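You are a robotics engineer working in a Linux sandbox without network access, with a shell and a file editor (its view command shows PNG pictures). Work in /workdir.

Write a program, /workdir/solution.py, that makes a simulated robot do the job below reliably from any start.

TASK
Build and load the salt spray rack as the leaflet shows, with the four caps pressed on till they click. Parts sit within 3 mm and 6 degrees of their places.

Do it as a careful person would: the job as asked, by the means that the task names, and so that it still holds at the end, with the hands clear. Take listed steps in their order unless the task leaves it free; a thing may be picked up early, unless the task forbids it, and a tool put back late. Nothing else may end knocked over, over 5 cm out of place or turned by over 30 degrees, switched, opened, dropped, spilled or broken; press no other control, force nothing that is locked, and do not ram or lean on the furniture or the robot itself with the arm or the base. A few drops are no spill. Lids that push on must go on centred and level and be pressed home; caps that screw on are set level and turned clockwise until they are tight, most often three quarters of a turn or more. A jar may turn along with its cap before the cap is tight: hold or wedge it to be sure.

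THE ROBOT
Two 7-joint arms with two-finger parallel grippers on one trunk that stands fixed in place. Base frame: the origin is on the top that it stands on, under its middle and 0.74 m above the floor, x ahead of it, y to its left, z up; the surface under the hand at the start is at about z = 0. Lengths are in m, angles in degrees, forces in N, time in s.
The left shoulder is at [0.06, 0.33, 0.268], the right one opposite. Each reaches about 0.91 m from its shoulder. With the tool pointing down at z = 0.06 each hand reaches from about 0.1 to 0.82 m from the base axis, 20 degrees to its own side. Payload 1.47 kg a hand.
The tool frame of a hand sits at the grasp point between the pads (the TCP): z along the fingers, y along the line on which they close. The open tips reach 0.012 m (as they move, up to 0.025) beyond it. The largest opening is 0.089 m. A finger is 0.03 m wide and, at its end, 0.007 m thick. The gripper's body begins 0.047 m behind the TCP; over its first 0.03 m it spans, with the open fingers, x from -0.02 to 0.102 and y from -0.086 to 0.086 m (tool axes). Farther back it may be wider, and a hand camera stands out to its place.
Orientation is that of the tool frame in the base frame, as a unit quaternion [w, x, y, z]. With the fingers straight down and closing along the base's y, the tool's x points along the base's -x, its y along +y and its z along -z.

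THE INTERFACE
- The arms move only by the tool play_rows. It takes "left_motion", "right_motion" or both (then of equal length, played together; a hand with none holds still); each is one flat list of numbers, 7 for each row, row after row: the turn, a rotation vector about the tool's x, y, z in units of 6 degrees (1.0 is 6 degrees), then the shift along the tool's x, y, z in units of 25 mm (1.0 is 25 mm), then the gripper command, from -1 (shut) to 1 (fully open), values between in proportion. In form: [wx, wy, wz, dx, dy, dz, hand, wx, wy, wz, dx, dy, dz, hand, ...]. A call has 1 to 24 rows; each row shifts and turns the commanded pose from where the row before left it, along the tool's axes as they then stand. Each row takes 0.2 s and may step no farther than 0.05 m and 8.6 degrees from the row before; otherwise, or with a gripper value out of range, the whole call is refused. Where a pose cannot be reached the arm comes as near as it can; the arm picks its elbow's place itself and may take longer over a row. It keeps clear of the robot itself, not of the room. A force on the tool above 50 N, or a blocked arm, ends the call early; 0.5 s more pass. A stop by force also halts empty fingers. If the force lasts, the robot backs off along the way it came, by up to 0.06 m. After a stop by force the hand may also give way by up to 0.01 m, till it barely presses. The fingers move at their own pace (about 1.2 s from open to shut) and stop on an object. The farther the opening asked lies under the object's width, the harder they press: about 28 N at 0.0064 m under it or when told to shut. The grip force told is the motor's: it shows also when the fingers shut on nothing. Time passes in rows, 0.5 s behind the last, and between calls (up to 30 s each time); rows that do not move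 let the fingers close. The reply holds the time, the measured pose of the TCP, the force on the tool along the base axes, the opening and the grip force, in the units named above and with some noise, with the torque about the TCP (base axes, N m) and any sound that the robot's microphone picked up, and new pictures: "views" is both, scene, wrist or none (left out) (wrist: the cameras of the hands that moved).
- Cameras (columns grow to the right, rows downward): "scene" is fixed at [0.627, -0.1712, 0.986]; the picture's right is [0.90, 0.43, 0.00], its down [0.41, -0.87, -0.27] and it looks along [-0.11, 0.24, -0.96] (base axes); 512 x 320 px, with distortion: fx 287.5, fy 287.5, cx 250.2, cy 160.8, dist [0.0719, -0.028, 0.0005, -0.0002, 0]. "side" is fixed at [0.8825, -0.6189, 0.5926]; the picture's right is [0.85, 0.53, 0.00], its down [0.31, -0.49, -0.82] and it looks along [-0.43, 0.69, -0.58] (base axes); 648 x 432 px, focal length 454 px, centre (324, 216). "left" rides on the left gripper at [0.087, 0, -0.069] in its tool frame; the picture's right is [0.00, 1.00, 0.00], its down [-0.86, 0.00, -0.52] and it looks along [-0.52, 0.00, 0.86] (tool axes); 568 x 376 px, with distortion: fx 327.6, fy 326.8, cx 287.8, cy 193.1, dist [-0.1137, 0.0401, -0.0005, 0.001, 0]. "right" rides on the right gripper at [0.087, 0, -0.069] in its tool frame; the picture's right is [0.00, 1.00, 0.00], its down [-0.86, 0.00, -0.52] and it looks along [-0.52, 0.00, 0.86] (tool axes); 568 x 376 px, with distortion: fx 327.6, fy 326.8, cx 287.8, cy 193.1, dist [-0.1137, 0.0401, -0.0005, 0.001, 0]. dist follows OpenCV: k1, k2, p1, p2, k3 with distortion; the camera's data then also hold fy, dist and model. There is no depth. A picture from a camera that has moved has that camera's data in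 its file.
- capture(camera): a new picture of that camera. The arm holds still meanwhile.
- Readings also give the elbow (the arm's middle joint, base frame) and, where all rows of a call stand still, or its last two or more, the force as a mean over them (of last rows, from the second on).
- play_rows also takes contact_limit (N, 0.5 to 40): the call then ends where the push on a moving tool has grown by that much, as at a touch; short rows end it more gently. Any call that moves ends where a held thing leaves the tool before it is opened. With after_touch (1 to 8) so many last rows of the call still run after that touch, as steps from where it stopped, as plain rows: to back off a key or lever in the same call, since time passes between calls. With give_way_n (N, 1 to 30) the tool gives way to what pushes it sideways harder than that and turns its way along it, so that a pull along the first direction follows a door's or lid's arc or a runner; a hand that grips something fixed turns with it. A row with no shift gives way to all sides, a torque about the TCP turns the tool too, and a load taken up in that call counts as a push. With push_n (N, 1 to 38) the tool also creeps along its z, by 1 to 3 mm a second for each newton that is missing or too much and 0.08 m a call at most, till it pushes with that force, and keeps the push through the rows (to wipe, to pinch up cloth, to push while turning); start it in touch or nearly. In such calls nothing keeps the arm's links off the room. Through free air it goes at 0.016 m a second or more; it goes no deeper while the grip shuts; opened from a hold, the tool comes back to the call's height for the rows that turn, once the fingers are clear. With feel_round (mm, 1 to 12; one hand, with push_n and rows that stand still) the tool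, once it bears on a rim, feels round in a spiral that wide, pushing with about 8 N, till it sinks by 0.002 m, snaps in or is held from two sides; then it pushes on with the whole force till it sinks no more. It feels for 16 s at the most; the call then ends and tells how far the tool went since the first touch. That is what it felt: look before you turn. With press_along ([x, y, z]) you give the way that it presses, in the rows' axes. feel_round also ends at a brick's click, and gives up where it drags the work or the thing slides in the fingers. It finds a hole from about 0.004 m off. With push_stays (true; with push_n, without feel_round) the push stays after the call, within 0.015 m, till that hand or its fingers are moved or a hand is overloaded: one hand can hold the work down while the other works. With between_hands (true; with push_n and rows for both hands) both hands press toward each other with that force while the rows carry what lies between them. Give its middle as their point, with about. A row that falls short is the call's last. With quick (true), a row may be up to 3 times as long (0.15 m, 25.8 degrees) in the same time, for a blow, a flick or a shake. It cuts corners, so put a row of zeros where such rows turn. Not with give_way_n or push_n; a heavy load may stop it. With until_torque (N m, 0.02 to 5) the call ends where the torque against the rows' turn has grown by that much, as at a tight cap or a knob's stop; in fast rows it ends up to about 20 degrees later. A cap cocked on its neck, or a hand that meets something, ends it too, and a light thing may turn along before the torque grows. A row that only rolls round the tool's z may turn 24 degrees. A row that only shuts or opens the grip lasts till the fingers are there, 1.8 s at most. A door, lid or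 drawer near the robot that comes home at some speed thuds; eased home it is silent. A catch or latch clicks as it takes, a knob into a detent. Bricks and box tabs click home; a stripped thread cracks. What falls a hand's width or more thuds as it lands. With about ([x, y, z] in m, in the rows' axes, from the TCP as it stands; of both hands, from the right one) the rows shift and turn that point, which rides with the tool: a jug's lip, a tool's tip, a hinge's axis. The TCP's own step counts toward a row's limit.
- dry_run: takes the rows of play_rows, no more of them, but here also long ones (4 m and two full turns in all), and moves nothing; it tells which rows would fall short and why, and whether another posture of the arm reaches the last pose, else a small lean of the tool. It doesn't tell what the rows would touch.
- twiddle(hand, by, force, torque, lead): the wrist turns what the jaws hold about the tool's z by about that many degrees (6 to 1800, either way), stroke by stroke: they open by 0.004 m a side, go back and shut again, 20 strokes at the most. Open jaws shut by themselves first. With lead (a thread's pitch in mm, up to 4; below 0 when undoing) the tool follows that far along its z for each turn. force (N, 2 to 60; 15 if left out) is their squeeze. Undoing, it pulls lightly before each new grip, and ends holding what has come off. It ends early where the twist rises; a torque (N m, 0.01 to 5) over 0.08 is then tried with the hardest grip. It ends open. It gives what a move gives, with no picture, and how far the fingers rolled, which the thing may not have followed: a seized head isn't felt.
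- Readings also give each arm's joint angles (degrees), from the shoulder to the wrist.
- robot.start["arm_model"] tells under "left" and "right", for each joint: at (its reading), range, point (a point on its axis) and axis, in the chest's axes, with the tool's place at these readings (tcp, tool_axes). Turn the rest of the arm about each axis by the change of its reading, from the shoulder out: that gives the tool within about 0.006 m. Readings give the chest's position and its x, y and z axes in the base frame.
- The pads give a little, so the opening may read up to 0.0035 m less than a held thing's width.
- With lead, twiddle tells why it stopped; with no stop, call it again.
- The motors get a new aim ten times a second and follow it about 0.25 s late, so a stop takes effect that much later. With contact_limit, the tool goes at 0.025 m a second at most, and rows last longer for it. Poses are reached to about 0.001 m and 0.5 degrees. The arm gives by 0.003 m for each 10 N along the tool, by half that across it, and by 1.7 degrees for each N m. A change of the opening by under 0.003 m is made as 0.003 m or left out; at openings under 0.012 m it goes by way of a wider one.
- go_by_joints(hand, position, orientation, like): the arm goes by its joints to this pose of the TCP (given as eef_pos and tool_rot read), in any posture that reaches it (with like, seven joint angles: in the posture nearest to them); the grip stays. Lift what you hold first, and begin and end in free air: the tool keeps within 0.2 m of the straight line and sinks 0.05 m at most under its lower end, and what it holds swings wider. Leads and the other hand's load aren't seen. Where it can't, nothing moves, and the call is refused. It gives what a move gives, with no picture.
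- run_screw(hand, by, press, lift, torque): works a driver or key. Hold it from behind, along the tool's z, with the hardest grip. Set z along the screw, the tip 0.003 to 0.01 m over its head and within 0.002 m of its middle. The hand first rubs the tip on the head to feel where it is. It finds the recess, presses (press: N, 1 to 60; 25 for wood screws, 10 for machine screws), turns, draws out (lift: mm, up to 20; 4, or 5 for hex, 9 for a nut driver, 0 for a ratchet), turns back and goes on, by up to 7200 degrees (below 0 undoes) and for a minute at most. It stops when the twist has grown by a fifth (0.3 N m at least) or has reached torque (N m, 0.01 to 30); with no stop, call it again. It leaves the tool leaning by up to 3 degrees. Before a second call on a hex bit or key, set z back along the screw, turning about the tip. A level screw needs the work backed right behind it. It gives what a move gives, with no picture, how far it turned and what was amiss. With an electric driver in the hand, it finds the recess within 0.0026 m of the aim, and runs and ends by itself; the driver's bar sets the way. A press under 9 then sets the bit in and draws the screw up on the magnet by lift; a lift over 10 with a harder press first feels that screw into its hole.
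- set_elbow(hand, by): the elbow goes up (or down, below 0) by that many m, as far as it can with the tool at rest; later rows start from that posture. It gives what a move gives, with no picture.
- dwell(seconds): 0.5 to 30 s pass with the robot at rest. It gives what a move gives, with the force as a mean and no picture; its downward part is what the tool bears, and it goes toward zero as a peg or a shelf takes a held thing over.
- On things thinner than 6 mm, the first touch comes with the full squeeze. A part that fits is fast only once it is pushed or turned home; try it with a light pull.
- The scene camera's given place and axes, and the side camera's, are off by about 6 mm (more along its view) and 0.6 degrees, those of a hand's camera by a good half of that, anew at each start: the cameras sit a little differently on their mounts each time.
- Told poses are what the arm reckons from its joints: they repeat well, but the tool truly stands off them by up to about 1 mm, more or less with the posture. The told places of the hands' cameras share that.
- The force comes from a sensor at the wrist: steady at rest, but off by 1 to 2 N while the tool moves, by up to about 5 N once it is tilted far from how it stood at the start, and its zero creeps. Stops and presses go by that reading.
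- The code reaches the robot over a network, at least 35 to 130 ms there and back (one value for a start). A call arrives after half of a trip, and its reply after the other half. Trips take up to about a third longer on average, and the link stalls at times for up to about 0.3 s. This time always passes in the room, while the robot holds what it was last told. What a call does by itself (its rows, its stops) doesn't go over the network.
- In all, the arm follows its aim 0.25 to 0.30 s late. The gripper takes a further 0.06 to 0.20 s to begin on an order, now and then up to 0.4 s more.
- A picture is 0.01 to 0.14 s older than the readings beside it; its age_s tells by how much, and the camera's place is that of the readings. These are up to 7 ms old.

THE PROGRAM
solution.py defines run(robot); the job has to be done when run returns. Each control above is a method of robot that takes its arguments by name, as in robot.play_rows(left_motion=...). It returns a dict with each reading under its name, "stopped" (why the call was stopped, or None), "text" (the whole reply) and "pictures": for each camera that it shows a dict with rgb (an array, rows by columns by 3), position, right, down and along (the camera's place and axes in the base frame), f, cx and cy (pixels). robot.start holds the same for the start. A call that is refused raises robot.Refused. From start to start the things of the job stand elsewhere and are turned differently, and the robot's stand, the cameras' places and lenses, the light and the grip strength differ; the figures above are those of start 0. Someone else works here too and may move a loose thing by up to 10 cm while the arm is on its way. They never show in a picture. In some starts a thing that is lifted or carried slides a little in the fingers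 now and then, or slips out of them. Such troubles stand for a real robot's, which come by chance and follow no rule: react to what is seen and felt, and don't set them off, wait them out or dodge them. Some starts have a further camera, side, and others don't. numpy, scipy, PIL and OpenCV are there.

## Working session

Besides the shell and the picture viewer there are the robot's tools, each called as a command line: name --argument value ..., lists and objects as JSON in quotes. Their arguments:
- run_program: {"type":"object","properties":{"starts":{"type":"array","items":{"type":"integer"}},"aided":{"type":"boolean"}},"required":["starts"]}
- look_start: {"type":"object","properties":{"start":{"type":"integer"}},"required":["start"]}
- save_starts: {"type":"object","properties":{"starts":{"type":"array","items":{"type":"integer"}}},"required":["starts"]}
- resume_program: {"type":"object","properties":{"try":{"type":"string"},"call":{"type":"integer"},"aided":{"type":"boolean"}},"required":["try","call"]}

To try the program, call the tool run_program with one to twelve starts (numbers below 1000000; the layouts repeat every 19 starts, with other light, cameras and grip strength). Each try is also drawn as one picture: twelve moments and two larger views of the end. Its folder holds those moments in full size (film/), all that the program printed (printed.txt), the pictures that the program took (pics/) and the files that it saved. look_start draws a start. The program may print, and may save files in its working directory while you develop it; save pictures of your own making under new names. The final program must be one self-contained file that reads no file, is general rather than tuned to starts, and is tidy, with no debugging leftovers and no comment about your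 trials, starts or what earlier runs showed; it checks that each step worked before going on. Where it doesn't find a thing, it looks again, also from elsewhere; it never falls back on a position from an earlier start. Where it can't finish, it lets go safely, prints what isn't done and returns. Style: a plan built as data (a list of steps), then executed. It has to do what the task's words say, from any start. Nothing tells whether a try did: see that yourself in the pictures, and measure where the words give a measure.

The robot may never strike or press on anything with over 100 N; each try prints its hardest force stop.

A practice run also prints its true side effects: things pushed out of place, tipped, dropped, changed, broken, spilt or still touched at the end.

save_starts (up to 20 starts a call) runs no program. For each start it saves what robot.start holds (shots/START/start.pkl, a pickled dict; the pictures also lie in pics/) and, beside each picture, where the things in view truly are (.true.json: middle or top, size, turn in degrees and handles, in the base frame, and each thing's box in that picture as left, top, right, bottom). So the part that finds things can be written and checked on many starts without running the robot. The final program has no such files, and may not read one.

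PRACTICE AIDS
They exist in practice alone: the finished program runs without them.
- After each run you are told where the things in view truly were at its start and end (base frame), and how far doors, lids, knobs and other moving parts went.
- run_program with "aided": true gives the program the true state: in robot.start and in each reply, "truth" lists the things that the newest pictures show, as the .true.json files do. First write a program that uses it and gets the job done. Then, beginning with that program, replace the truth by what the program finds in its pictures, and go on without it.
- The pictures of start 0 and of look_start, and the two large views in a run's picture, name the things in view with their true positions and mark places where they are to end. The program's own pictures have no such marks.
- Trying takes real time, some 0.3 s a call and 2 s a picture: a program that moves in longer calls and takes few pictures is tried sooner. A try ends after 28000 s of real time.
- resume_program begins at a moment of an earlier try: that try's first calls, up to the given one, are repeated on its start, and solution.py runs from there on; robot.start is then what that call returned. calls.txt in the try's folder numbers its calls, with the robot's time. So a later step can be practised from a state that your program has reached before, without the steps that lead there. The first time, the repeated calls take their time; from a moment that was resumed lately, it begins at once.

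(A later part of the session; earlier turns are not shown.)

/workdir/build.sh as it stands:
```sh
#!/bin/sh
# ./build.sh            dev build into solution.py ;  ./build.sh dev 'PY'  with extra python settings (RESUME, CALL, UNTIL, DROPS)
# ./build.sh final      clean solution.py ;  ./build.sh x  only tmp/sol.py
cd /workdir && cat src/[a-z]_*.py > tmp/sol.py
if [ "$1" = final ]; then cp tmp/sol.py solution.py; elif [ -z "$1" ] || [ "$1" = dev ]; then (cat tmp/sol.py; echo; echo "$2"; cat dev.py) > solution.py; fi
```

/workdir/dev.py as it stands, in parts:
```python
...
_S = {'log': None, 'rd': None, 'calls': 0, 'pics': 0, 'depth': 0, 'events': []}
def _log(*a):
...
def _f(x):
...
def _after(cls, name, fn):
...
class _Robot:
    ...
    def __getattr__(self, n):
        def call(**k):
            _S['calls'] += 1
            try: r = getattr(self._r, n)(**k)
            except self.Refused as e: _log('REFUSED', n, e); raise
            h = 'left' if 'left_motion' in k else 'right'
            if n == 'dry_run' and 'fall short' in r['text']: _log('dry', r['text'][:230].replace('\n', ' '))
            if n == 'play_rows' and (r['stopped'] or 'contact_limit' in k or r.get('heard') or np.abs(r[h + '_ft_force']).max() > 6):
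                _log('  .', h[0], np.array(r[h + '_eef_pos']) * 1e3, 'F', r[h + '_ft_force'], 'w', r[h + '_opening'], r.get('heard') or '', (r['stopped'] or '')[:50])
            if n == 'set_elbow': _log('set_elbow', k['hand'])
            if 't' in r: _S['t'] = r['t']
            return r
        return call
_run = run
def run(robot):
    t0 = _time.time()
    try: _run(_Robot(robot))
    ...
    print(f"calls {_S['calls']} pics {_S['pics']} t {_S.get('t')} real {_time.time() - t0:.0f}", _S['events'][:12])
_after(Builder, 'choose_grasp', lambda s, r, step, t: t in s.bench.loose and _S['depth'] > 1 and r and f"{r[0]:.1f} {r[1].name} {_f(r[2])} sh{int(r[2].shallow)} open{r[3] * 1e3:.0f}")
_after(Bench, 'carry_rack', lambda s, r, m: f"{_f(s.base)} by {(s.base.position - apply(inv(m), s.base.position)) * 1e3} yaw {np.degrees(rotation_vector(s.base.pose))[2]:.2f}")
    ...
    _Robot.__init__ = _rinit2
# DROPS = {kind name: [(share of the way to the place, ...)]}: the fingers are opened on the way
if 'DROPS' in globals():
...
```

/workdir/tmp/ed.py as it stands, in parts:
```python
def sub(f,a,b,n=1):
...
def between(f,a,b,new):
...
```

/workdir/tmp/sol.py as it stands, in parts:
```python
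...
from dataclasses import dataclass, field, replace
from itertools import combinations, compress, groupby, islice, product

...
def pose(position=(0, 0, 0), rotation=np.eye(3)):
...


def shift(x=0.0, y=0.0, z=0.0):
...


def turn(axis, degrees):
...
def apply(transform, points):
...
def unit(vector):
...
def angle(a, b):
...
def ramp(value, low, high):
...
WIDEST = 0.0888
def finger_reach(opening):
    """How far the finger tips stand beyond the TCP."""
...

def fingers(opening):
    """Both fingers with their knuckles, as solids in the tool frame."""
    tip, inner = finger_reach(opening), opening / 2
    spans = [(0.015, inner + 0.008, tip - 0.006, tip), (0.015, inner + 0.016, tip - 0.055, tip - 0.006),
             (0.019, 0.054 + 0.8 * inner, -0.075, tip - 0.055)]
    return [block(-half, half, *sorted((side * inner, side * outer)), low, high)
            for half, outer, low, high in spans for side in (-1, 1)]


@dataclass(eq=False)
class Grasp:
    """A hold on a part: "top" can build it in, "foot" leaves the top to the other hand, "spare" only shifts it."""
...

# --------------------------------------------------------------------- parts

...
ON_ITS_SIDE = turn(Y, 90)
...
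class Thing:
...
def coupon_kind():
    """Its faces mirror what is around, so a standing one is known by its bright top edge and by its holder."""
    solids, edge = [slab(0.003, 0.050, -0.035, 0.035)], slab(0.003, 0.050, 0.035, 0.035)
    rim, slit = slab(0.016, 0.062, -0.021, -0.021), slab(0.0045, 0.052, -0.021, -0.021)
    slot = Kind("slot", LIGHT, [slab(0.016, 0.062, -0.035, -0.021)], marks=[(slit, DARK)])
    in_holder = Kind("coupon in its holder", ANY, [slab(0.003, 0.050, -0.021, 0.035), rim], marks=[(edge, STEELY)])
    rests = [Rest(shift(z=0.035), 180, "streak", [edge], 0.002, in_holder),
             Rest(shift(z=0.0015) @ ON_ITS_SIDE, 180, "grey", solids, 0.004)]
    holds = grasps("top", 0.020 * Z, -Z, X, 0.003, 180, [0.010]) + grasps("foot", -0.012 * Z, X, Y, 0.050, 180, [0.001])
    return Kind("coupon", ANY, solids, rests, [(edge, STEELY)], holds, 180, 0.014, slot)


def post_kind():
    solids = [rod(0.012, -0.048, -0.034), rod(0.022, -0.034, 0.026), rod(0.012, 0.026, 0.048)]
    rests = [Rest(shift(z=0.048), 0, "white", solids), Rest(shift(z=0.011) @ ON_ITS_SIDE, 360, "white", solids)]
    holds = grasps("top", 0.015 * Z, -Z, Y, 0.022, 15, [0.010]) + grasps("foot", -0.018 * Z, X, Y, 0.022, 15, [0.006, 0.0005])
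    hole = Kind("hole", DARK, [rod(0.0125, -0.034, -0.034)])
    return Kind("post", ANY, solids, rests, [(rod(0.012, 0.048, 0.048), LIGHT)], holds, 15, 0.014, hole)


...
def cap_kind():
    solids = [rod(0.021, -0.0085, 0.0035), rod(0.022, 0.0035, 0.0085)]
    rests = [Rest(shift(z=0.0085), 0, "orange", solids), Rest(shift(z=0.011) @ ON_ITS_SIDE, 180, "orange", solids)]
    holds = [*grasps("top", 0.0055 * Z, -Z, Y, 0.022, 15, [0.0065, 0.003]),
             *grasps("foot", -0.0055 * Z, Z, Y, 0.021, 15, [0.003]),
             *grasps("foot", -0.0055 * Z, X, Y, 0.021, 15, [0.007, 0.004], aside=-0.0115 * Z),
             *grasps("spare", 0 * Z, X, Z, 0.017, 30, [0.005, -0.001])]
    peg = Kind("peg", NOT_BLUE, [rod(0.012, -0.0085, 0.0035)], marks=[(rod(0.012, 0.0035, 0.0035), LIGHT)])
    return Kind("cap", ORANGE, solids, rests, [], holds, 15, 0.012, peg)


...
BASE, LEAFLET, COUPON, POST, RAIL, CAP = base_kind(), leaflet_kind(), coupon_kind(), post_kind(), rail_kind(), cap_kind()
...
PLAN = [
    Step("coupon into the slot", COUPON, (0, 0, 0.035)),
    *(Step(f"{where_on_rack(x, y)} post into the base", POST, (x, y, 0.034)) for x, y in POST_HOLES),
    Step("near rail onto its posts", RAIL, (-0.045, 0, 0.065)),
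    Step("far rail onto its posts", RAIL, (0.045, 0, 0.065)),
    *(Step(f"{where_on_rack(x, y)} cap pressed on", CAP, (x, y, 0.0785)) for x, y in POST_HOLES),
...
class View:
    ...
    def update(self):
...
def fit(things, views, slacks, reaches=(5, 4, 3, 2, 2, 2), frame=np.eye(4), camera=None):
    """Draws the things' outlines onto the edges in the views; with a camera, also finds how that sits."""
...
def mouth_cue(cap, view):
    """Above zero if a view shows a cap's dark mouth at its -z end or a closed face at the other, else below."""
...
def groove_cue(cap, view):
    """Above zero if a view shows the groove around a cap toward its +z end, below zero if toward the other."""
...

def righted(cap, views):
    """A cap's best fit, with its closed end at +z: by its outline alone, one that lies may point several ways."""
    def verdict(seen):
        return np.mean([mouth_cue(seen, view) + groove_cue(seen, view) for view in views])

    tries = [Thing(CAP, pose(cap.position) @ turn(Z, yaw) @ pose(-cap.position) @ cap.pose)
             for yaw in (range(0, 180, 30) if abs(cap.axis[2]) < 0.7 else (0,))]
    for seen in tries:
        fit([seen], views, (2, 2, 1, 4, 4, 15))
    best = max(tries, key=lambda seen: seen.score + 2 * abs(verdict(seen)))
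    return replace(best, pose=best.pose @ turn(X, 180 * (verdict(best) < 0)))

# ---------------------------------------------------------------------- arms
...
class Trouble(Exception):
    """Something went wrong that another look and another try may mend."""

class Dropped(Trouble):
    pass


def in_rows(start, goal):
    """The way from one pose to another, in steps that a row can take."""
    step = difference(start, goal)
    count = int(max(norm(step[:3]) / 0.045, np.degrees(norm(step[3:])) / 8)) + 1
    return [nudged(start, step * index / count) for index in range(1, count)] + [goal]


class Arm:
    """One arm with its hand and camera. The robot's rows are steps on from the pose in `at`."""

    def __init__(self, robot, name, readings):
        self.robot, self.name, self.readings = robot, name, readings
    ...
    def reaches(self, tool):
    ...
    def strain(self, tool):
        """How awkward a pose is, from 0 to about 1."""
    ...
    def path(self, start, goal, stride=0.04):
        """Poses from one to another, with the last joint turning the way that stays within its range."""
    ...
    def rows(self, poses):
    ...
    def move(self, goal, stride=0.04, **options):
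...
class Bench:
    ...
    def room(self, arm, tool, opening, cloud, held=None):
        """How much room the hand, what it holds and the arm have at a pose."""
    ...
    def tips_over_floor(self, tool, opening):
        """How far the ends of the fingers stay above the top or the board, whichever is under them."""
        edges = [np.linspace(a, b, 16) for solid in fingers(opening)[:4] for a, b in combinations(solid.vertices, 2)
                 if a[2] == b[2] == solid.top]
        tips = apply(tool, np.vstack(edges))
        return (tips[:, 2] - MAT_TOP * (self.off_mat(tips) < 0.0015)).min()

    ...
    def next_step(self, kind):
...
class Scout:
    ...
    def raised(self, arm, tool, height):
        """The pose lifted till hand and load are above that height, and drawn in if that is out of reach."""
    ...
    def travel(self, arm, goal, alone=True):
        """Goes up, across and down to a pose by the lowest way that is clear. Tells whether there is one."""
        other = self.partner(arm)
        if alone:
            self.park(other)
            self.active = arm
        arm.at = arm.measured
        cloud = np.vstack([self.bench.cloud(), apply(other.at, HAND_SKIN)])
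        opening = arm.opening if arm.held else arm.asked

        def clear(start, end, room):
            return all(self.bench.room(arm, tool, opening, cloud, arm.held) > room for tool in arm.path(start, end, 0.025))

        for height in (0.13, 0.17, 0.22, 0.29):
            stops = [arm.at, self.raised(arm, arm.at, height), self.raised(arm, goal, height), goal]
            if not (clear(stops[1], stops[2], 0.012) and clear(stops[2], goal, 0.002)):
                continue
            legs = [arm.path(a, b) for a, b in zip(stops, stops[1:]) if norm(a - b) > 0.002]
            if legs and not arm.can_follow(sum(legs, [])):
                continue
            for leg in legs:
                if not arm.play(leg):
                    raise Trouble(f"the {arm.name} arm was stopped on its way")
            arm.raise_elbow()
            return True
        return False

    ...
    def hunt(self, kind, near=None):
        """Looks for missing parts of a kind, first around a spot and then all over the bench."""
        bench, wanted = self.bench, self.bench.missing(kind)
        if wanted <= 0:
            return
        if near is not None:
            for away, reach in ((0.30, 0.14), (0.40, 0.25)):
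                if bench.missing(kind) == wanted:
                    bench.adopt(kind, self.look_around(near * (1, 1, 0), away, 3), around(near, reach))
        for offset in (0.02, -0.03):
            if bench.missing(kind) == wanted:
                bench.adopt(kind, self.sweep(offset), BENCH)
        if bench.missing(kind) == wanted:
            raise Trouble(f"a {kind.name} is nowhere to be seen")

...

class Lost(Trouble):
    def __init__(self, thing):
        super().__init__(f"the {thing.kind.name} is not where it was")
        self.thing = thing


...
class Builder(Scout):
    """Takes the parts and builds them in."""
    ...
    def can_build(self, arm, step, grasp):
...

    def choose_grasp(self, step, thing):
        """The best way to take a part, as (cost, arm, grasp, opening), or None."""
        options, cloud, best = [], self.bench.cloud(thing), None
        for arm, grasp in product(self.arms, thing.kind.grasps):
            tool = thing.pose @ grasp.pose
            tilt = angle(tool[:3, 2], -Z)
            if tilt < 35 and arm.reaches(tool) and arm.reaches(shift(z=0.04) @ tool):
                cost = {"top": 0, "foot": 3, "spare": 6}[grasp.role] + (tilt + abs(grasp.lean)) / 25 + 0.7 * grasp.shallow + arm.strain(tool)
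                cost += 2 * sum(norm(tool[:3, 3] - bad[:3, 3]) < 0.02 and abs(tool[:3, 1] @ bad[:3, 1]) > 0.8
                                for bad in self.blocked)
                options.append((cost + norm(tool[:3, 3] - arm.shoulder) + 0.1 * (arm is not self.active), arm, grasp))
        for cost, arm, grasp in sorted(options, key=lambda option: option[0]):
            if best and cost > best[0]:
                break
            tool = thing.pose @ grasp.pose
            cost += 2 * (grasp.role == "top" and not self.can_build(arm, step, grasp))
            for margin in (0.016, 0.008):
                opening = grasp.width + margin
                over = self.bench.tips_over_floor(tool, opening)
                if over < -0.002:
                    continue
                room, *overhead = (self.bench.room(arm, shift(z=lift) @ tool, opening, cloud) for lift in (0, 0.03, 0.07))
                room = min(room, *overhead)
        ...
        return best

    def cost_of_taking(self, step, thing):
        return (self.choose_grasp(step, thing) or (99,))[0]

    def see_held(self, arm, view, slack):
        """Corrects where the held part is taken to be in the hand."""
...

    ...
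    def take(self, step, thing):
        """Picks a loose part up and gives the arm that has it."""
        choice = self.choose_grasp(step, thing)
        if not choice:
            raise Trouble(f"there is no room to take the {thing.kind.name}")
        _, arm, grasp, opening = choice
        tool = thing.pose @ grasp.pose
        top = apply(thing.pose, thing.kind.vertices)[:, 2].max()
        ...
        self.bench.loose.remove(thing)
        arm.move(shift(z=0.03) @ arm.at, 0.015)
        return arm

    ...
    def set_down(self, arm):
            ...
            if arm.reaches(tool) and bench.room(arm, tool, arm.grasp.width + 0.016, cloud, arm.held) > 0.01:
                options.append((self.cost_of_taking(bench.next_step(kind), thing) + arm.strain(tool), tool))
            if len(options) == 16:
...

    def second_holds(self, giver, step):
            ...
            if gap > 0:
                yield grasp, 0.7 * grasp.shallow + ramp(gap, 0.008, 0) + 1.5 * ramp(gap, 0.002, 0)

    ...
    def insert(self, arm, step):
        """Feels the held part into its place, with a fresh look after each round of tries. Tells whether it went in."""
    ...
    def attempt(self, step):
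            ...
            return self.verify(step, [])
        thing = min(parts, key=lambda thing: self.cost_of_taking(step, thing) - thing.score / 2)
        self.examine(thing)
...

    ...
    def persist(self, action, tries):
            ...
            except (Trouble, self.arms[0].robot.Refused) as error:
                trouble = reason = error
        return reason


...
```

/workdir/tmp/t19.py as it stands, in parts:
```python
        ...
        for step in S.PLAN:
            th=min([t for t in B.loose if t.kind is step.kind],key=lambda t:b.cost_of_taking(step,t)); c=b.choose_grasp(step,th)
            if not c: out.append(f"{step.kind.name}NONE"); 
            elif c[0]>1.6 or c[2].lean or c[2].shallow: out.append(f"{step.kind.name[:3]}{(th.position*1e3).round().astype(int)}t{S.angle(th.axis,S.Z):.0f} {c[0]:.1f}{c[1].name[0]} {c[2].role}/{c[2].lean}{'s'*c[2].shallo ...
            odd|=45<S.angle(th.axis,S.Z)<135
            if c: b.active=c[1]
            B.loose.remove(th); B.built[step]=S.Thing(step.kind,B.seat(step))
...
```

View /workdir/tmp/v.png

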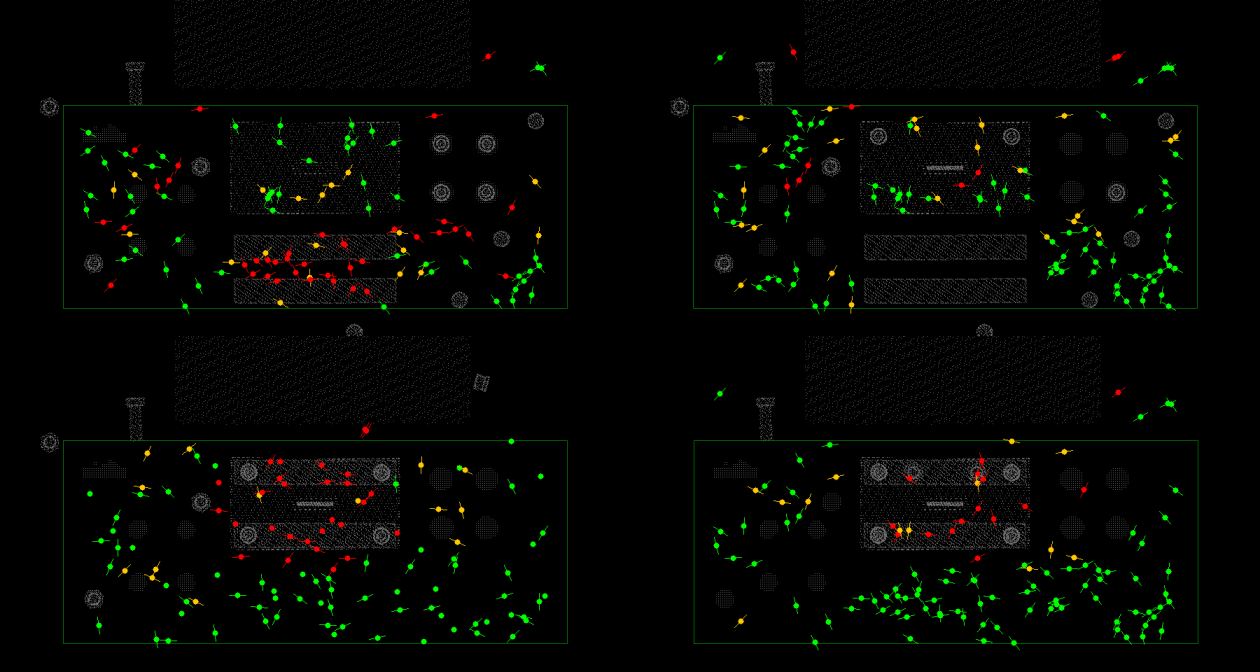

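```bash
cd /workdir && python3 - <<'E'
import sys; sys.path.insert(0,'tmp')
from ed import *
sub('A','from itertools import','from functools import lru_cache\nfrom itertools import')
sub('B','def fingers(opening):','@lru_cache(64)\ndef fingers(opening):')
between('B','@dataclass(eq=False)\nclass Grasp:','# --------------------------------------------------------------------- parts','''@lru_cache(64)
def finger_ends(opening):
    """Points along the edges of the fingers' ends."""
    return np.vstack([np.linspace(a, b, 16) for solid in fingers(opening)[:4]
                      for a, b in combinations(solid.vertices, 2) if a[2] == b[2] == solid.top])


@dataclass(eq=False)
class Grasp:
    """A hold on a part: "top" can build it in, "foot" leaves the top to the other hand, "spare" only shifts it."""
    role: str
    pose: np.ndarray        # of the tool, in the part's frame
    width: float
    lean: float
    cost: float             # how much less sure it is than a straight, deep and centred hold


def grasps(role, touch, approach, closing, width, period, depths, aside=(0, 0, 0)):
    """The holds around a point, for each turn of the part, lean of the hand and place of that point on the pads."""
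    holds, spins = [], [turn(Z, spin) for spin in range(0, 360, period)]
    for flip, lean, depth, off in product((0,) if approach[2] else (0, 180), range(-36, 37, 12), depths, (0, -0.008, 0.008)):
        axes = pose(rotation=np.c_[np.cross(closing, approach), closing, approach]) @ turn(Z, flip)
        on_pad = aside @ axes[:3, :3] + (off, 0, depth - finger_reach(width))
        if abs(on_pad[0]) < 0.012:
            tool = pose(touch) @ axes @ turn(Y, lean) @ pose(on_pad)
            cost = abs(lean) / 25 + 0.7 * (depth < depths[0]) + 0.5 * bool(off)
            holds += [Grasp("spare" if off or abs(lean) > 24 else role, spin @ tool, width, lean, cost) for spin in spins]
    return holds


''')
sub('B','''    holds = grasps("top", 0.020 * Z, -Z, X, 0.003, 180, [0.010]) + grasps("foot", -0.012 * Z, X, Y, 0.050, 180, [0.001])
''','''    holds = [*grasps("top", 0.020 * Z, -Z, X, 0.003, 180, [0.010]),
             *grasps("foot", -0.012 * Z, X, Y, 0.050, 180, [0.001]),
             *grasps("spare", 0.012 * Z, X, Y, 0.050, 180, [0.001]),
             *grasps("spare", 0 * Z, X, Z, 0.070, 180, [0.001])]
''')
sub('B','''    holds = grasps("top", 0.015 * Z, -Z, Y, 0.022, 15, [0.010]) + grasps("foot", -0.018 * Z, X, Y, 0.022, 15, [0.006, 0.0005])
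''','''    holds = [*grasps("top", 0.015 * Z, -Z, Y, 0.022, 15, [0.010]),
             *grasps("foot", -0.018 * Z, X, Y, 0.022, 15, [0.006, 0.002]),
             *grasps("spare", 0.012 * Z, X, Y, 0.022, 15, [0.006, 0.002])]
''')
sub('B','''             *grasps("spare", 0 * Z, X, Z, 0.017, 30, [0.005, -0.001])]''','''             *grasps("spare", 0 * Z, X, Y, 0.021, 15, [0.004]),
             *grasps("spare", 0 * Z, X, Z, 0.017, 30, [0.005, -0.001])]''')
between('E','''        edges = [np.linspace(a, b, 16)''','''        return (tips[:, 2]''','''        tips = apply(tool, finger_ends(opening))
''')
between('G','    def choose_grasp(self, step, thing):','    def cost_of_taking(','''    def tightness(self, arm, tool, opening, cloud):
        """The cost of bringing the open fingers down to a pose; infinite if more than their tips may brush something."""
        over = self.bench.tips_over_floor(tool, opening)
        rooms = []
        for lift, least in ((0, -0.003), (0.03, 0.003), (0.07, 0.003)):
            if over < -0.002 or (room := self.bench.room(arm, shift(z=lift) @ tool, opening, cloud)) < least:
                return np.inf
            rooms.append(room)
        return 1.5 * ramp(min(rooms), 0.012, 0) + 5 * ramp(min(rooms), 0.001, -0.003) + 3 * ramp(over, 0, -0.002)

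    def choose_grasp(self, step, thing):
        """The best way to take a part, as (cost, arm, grasp, opening); the cost is infinite if there is none."""
        cloud, options, best = self.bench.cloud(thing), [], (np.inf, None, None, None)
        cloud = cloud[norm(cloud - thing.position, axis=1) < 0.3]
        tools = thing.pose @ np.array([grasp.pose for grasp in thing.kind.grasps])
        for grasp, tool, tilt in zip(thing.kind.grasps, tools, angle(tools[:, :3, 2], -Z)):
            if tilt < 50:
                cost = {"top": 0, "foot": 3, "spare": 6}[grasp.role] + grasp.cost + tilt / 25
                cost += 2 * sum(norm(tool[:3, 3] - bad[:3, 3]) < 0.02 and abs(tool[:3, 1] @ bad[:3, 1]) > 0.8 for bad in self.blocked)
                options += [(cost + norm(tool[:3, 3] - arm.shoulder) + 0.1 * (arm is not self.active), arm, grasp, tool)
                            for arm in self.arms]
        for cost, arm, grasp, tool in sorted(options, key=lambda option: option[0]):
            if cost < best[0] and arm.reaches(tool) and arm.reaches(shift(z=0.04) @ tool):
                cost += arm.strain(tool) + 2 * (grasp.role == "top" and not self.can_build(arm, step, grasp))
                for opening, narrow in ((grasp.width + 0.016, 0), (grasp.width + 0.008, 0.6)):
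                    if cost + narrow < best[0]:
                        total = cost + narrow + self.tightness(arm, tool, opening, cloud)
                        best = min(best, (total, arm, grasp, opening), key=lambda choice: choice[0])
        return best

''')
between('G','    def cost_of_taking(','    def see_held(','')
sub('G','self.cost_of_taking(bench.next_step(kind), thing)','self.choose_grasp(bench.next_step(kind), thing)[0]')
sub('G','self.cost_of_taking(step, thing)','self.choose_grasp(step, thing)[0]')
sub('G','''        choice = self.choose_grasp(step, thing)
        if not choice:
            raise Trouble(f"there is no room to take the {thing.kind.name}")
        _, arm, grasp, opening = choice
''','''        _, arm, grasp, opening = self.choose_grasp(step, thing)
        if not arm:
            raise DeadEnd(f"there is no room to take the {thing.kind.name}")
''')
sub('G','yield grasp, 0.7 * grasp.shallow + ramp','yield grasp, grasp.cost + ramp')
sub('G','arm.move(shift(z=0.03) @ arm.at, 0.015)\n        return arm','arm.move(shift(z=0.018) @ arm.at, 0.01)\n        return arm')
sub('D','''class Dropped(Trouble):
    pass
''','''class Dropped(Trouble):
    """The held part has left the fingers."""


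class Lost(Trouble):
    """A loose part is no longer where it was seen."""

    def __init__(self, thing):
        super().__init__(f"the {thing.kind.name} is not where it was")
        self.thing = thing


class DeadEnd(Trouble):
    """Something that few more tries are worth spending on."""
''')
between('F','\n\nclass Lost(Trouble):',None,'')
sub('F','raise Trouble(f"a {kind.name} is nowhere to be seen")','raise DeadEnd(f"a {kind.name} is nowhere to be seen")')
sub('G','''                trouble = reason = error
''','''                trouble = reason = error
                spent[len(self.undone)] += 3 * isinstance(error, DeadEnd)
''')
between('F','''            stops = [arm.at, self.raised(arm, arm.at, height)''','''            legs = [''','''            start, end = self.raised(arm, arm.at, height), self.raised(arm, goal, height)
            across = (end - start)[:3, 3] * (1, 1, 0)
            slanted = pose(unit(across) * min(start[2, 3] - arm.at[2, 3], norm(across) / 2)) @ start
            if arm.held and arm.reaches(slanted) and clear(arm.at, slanted, 0.008):
                start = slanted
            if not (clear(start, end, 0.012) and clear(end, goal, 0.002)):
                continue
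            stops = [arm.at, start, end, goal]
''')
between('C','def righted(cap, views):',None,'''def righted(cap, views):
    """A cap's best fit, with its closed end at +z: by its outline alone, it may stand or lie in several ways."""
    def verdict(seen):
        return np.mean([mouth_cue(seen, view) + groove_cue(seen, view) for view in views])

    ways = [np.eye(4)] + [turn(Z, yaw) @ ON_ITS_SIDE for yaw in range(0, 180, 30)]
    tries = [Thing(CAP, cap.pose)] + [Thing(CAP, pose(cap.position) @ way) for way in ways]
    for seen in tries:
        fit([seen], views, (2, 2, 2, 3, 3, 15))
    best = max(tries, key=lambda seen: seen.score + 2 * abs(verdict(seen)) + 0.05 * (seen is tries[0]))
    return replace(best, pose=best.pose @ turn(X, 180 * (verdict(best) < 0)))
''')
sub('dev.py','''and r and f"{r[0]:.1f} {r[1].name} {_f(r[2])} sh{int(r[2].shallow)} open''','''and r[1] and f"{r[0]:.1f} {r[1].name} {_f(r[2])} c{r[2].cost:.1f} open''')
sub('tmp/t27.py','        if c:\n','        if c[1]:\n')
sub('tmp/t19.py','b.cost_of_taking(step,t)','b.choose_grasp(step,t)[0]')
sub('tmp/t19.py','if not c: out','if not c[1]: out')
sub('tmp/t19.py','c[2].lean or c[2].shallow','c[2].cost')
sub('tmp/t19.py',"{'s'*c[2].shallow}","c{c[2].cost:.1f}")
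sub('tmp/t19.py','if c: b.active','if c[1]: b.active')
E
./build.sh x; python3 --version; cd tmp; time python3 -c "import sol; print([len(k.grasps) for k in (sol.CAP,sol.POST,sol.BLACK_BOLT,sol.COUPON,sol.RAIL)])"; (OMP_NUM_THREADS=1 python3 t19.py $(seq 0 18) > t19.out &) ; OMP_NUM_THREADS=1 timeout 550 python3 t27.py 110 0061 0169 0431 0741; cat t19.out
```

```text
Python 3.13.15
[4872, 4536, 3402, 294, 168]
coupon off base [20 16 51] on base [ 0  2 21]
post off base [ 2 12 73] on base [ 0  0 23]
0 0 rai[553   0  23]t0 1.7r top/0c0.0; 3s
1 0 rai[553 -50  23]t0 1.7r top/0c0.0; cap[ 676 -313    8]t180 3.7r foot/0c0.0!; 3s
2 0 rai[553   0  23]t0 1.7r top/0c0.0; yel[336 358  10]t85 3.6l foot/0c0.0!; 3s
2 1 rai[553   0  23]t0 1.7r top/0c0.0; yel[336 358  10]t85 5.5l foot/0c0.7!; 3s
3 0 rai[503 -50  23]t0 1.6r top/0c0.0; cap[ 219 -353    8]t0 1.5r top/-12c0.5; cap[ 613 -371   11]t86 5.6r foot/-12c1.2!; 4s
3 1 rai[503 -50  23]t0 1.6r top/0c0.0; cap[ 219 -353    8]t0 1.5r top/-12c0.5; cap[ 613 -371   11]t86 3.8r foot/0c0.0!; 4s
4 0 rai[553   0  23]t0 1.7r top/0c0.0; cap[ 663 -300   11]t86 3.8r foot/0c0.0!; 3s
4 1 rai[553   0  23]t0 1.7r top/0c0.0; cap[ 663 -300   11]t86 6.3r foot/-24c1.7!; 3s
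5 0 rai[ 553 -100   23]t0 1.7r top/0c0.0; bla[320 157  10]t85 3.6l foot/0c0.0!; 3s
5 1 rai[ 553 -100   23]t0 1.7r top/0c0.0; bla[320 157  10]t85 4.2l foot/-12c0.5!; 4s
6 0 rai[553   0  23]t0 1.7r top/0c0.0; 3s
7 0 rai[553   0  23]t0 1.7r top/0c0.0; bla[427 390  10]t85 4.8l foot/-12c0.5n!; 3s
7 1 rai[553   0  23]t0 1.7r top/0c0.0; bla[427 390  10]t85 3.6l foot/0c0.0!; 3s
8 0 rai[553 -50  23]t0 1.7r top/0c0.0; bla[469 339  10]t85 5.4l foot/0c0.7n!; 3s
8 1 rai[553 -50  23]t0 1.7r top/0c0.0; bla[469 339  10]t85 3.7l foot/0c0.0!; 2s
9 0 rai[503 -50  23]t0 1.6r top/0c0.0; 2s
10 0 rai[503 -50  23]t0 1.6r top/0c0.0; cap[ 248 -306    8]t0 1.7r top/-12c0.5; 7s
11 0 rai[ 553 -100   23]t0 1.7r top/0c0.0; cap[ 671 -120    8]t0 1.6r top/0c0.0; 5s
12 0 rai[603 -50  23]t0 1.7r top/0c0.0; cap[722  51   8]t0 1.8l top/12c0.5; 2s
13 0 rai[ 603 -100   23]t0 1.7r top/0c0.0; cap[ 379 -366   11]t86 4.9r foot/-12c0.5!; 3s
13 1 rai[ 603 -100   23]t0 1.7r top/0c0.0; cap[ 379 -366   11]t86 6.8r foot/12c1.2!; 2s
14 0 rai[603 -50  23]t0 1.7r top/0c0.0; rai[665 -50  23]t0 2.4r top/0c0.0n; yel[715 -24  30]t0 1.9r top/12c0.5; 3s
15 0 rai[503 -50  23]t0 1.6r top/0c0.0; 3s
16 0 cou[445 200  45]t0 2.0l top/0c0.0; rai[ 603 -100   23]t0 1.7r top/0c0.0; cap[707 -11   8]t0 3.6r top/12c0.5n; yel[719  49  30]t0 1.7l top/12c0.5; bla[463 277  10]t85 5.6l foot/0c0.7!; 5s
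16 1 cou[445 200  45]t0 2.0l top/0c0.0; rai[ 603 -100   23]t0 1.7r top/0c0.0; cap[707 -11   8]t0 3.6r top/12c0.5n; yel[719  49  30]t0 1.7l top/12c0.5; bla[463 277  10]t85 5.4l foot/0c0.7n!; 6s
17 0 rai[ 603 -150   23]t0 1.7r top/0c0.0; 3s
18 0 rai[503 -50  23]t0 1.6r top/0c0.0; 3s
real	0m0.740s
user	0m1.052s
sys	0m0.124s
```

```bash
cd /workdir && python3 - <<'E'
import sys; sys.path.insert(0,'tmp')
from ed import *
between('dev.py','# DROPS = {kind name',None,'''# DROPS = {plan index: chance}: the fingers are opened at a random row of the first carry for that step
if 'DROPS' in globals():
    import random as _random, os as _os
    _rng = _random.Random(globals().get('SEED', _os.getcwd()))
    _take = Builder.take
    def _take2(self, step, thing):
        _S['drop'] = None
        arm = _take(self, step, thing)
        if _rng.random() < DROPS.pop(PLAN.index(step), 0) and arm.grasp.role == 'top':
            _S['drop'] = [arm, _rng.randint(*globals().get('ROWS', (0, 9)))]
        return arm
    Builder.take = _take2
    _rows = Arm.rows
    _play = Arm.play
    def _play2(self, poses, **options):
        d = _S.get('drop')
        if not (d and d[0] is self and self.held) or options: return _play(self, poses, **options)
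        if d[1] >= len(poses): d[1] -= len(poses); return _play(self, poses, **options)
        _S['drop'] = None
        m = self.rows(poses[:24]); key = next(iter(m))
        for i in range(d[1], len(m[key]) // 7): m[key][7 * i + 6] = 2 * (self.grasp.width + 0.008) / WIDEST - 1
        self.readings.update(self.robot.play_rows(**m, views='none')); self.at = self.measured
        _log('INJECTED DROP', self.held.kind.name, _f((poses[d[1]] @ self.held.pose)[:3, 3]))
        raise Dropped('injected ' + self.held.kind.name)
    Arm.play = _play2
def _truth(kind):
    word = {'black bolt': 'black', 'yellow bolt': 'yellow', 'post': 'rack post'}.get(kind.name, kind.name)
    return [t for t in _S.get('truth', {}).values() if word in t['name']]
def _said(s, r, kind, *a):
    return ' | '.join(f"{np.array(t['centre']) * 1e3} t{t.get('tilt', 0)}" for t in _truth(kind)
                      if not any(norm(x.position - t['centre']) < 0.005 for x in s.things if x.kind is kind))
_after(Bench, 'adopt', lambda s, r, kind, *a: _said(s, r, kind) and 'UNMATCHED TRUTH ' + _said(s, r, kind))
''')
sub('dev.py',"            if 't' in r: _S['t'] = r['t']\n","""            if 't' in r: _S['t'] = r['t']
            if r.get('truth'):
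                try: _S.setdefault('truth', {}).update({t.get('id', (t['name'], *np.round(t['centre'], 2))): t for t in r['truth']})
                except Exception: _S['truth'] = {}
                if 'shown' not in _S: _S['shown'] = 1; _log('TRUTH', str(r['truth'])[:600])
""")
E
sed -n 1,30p tmp/geo.py; head -c 700 shots/0/pics/*scene*.true.json
```

```text
import numpy as np,cv2,pickle,json,glob
def proj(p,P):
    P=np.atleast_2d(P)-p['position']
    R=np.array([p['right'],p['down'],p['along']])
    c=P@R.T; x=c[:,0]/c[:,2]; y=c[:,1]/c[:,2]
    d=p.get('dist',np.zeros(5)); r2=x*x+y*y
    k=1+d[0]*r2+d[1]*r2**2+d[4]*r2**3
    xd=x*k+2*d[2]*x*y+d[3]*(r2+2*x*x); yd=y*k+d[2]*(r2+2*y*y)+2*d[3]*x*y
    return np.stack([p['f']*xd+p['cx'],p.get('fy',p['f'])*yd+p['cy']],1)
def truth(s):
    seen={}
    for f in glob.glob(f'/workdir/shots/{s}/pics/*.true.json'):
        for t in json.load(open(f))['things']: seen[(t['name'],tuple(t['centre']))]=t
    return list(seen.values())
def start(s): return pickle.load(open(f'/workdir/shots/{s}/start.pkl','rb'))
from scipy.spatial.transform import Rotation as Rot
def load(f):
    p={k:(np.array(v) if isinstance(v,list) else v) for k,v in json.load(open(f[:-4]+'.json')).items()}
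    p['rgb']=cv2.imread(f)[:,:,::-1].copy(); return p
def corr(p,e):
    R=np.array([p['right'],p['down'],p['along']]).T
    q=dict(p); q['position']=p['position']+R@e[3:6]; R=R@Rot.from_rotvec(e[:3]).as_matrix()
    q['right'],q['down'],q['along']=R.T
    if len(e)>6: q['f']=p['f']*(1+e[6]); q['fy']=p['fy']*(1+e[6])
    return q
def ortho(p,c,w,h,res,u=(0,1,0),v=(1,0,0)):
    a,b=np.meshgrid(np.arange(-w/2,w/2+1e-9,res),np.arange(-h/2,h/2+1e-9,res))
    P=np.array(c)+a[...,None]*np.array(u)+b[...,None]*np.array(v)
    q=proj(p,P.reshape(-1,3)).reshape(*a.shape,2).astype('f4')
    return cv2.remap(p['rgb'],q[...,0],q[...,1],cv2.INTER_CUBIC)
{"time_s": 0.0, "things": [{"name": "steel coupon", "centre": [0.395, 0.3, 0.045], "size": [0.05, 0.003, 0.07], "yaw": 90.0, "tilt": 0, "foot_top_z": [0.01, 0.08], "box": [245, 79, 252, 100]}, {"name": "rack post", "centre": [0.405, -0.18, 0.058], "size": [0.022, 0.022, 0.096], "yaw": 90.0, "tilt": 0, "foot_top_z": [0.01, 0.106], "box": [180, 208, 191, 217]}, {"name": "rack post", "centre": [0.405, -0.245, 0.058], "size": [0.022, 0.022, 0.096], "yaw": 90.0, "tilt": 0, "foot_top_z": [0.01, 0.106], "box": [169, 227, 181, 235]}, {"name": "rack post", "centre": [0.475, -0.18, 0.058], "size": [0.022, 0.022, 0.096], "yaw": 90.0, "tilt": 0, "foot_top_z": [0.01, 0.106], "box": [200, 217, 210, 226]},
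```

```bash
cd /workdir && python3 - <<'E'
import sys; sys.path.insert(0,'tmp')
from ed import *
between('dev.py',"            if r.get('truth'):","            return r\n        return call","""            if n == 'capture' and r.get('truth'):
                T = r['truth']['things'] if isinstance(r['truth'], dict) else r['truth']
                _S['truths'] = (_S.get('truths', []) + [T])[-3:]
                _S['truth'] = {(t['name'], *np.round(t['centre'], 2)): t for T in _S['truths'] for t in T if 'centre' in t}
""")
E
./build.sh dev "DROPS={0:.6,1:.25,2:.25,3:.25,4:.25,5:.4,6:.4,7:.2,8:.2,9:.2,10:.2,11:.25,12:.25,13:.25,14:.25}"; python3 -c "import solution"
```

```text
(no output)
```

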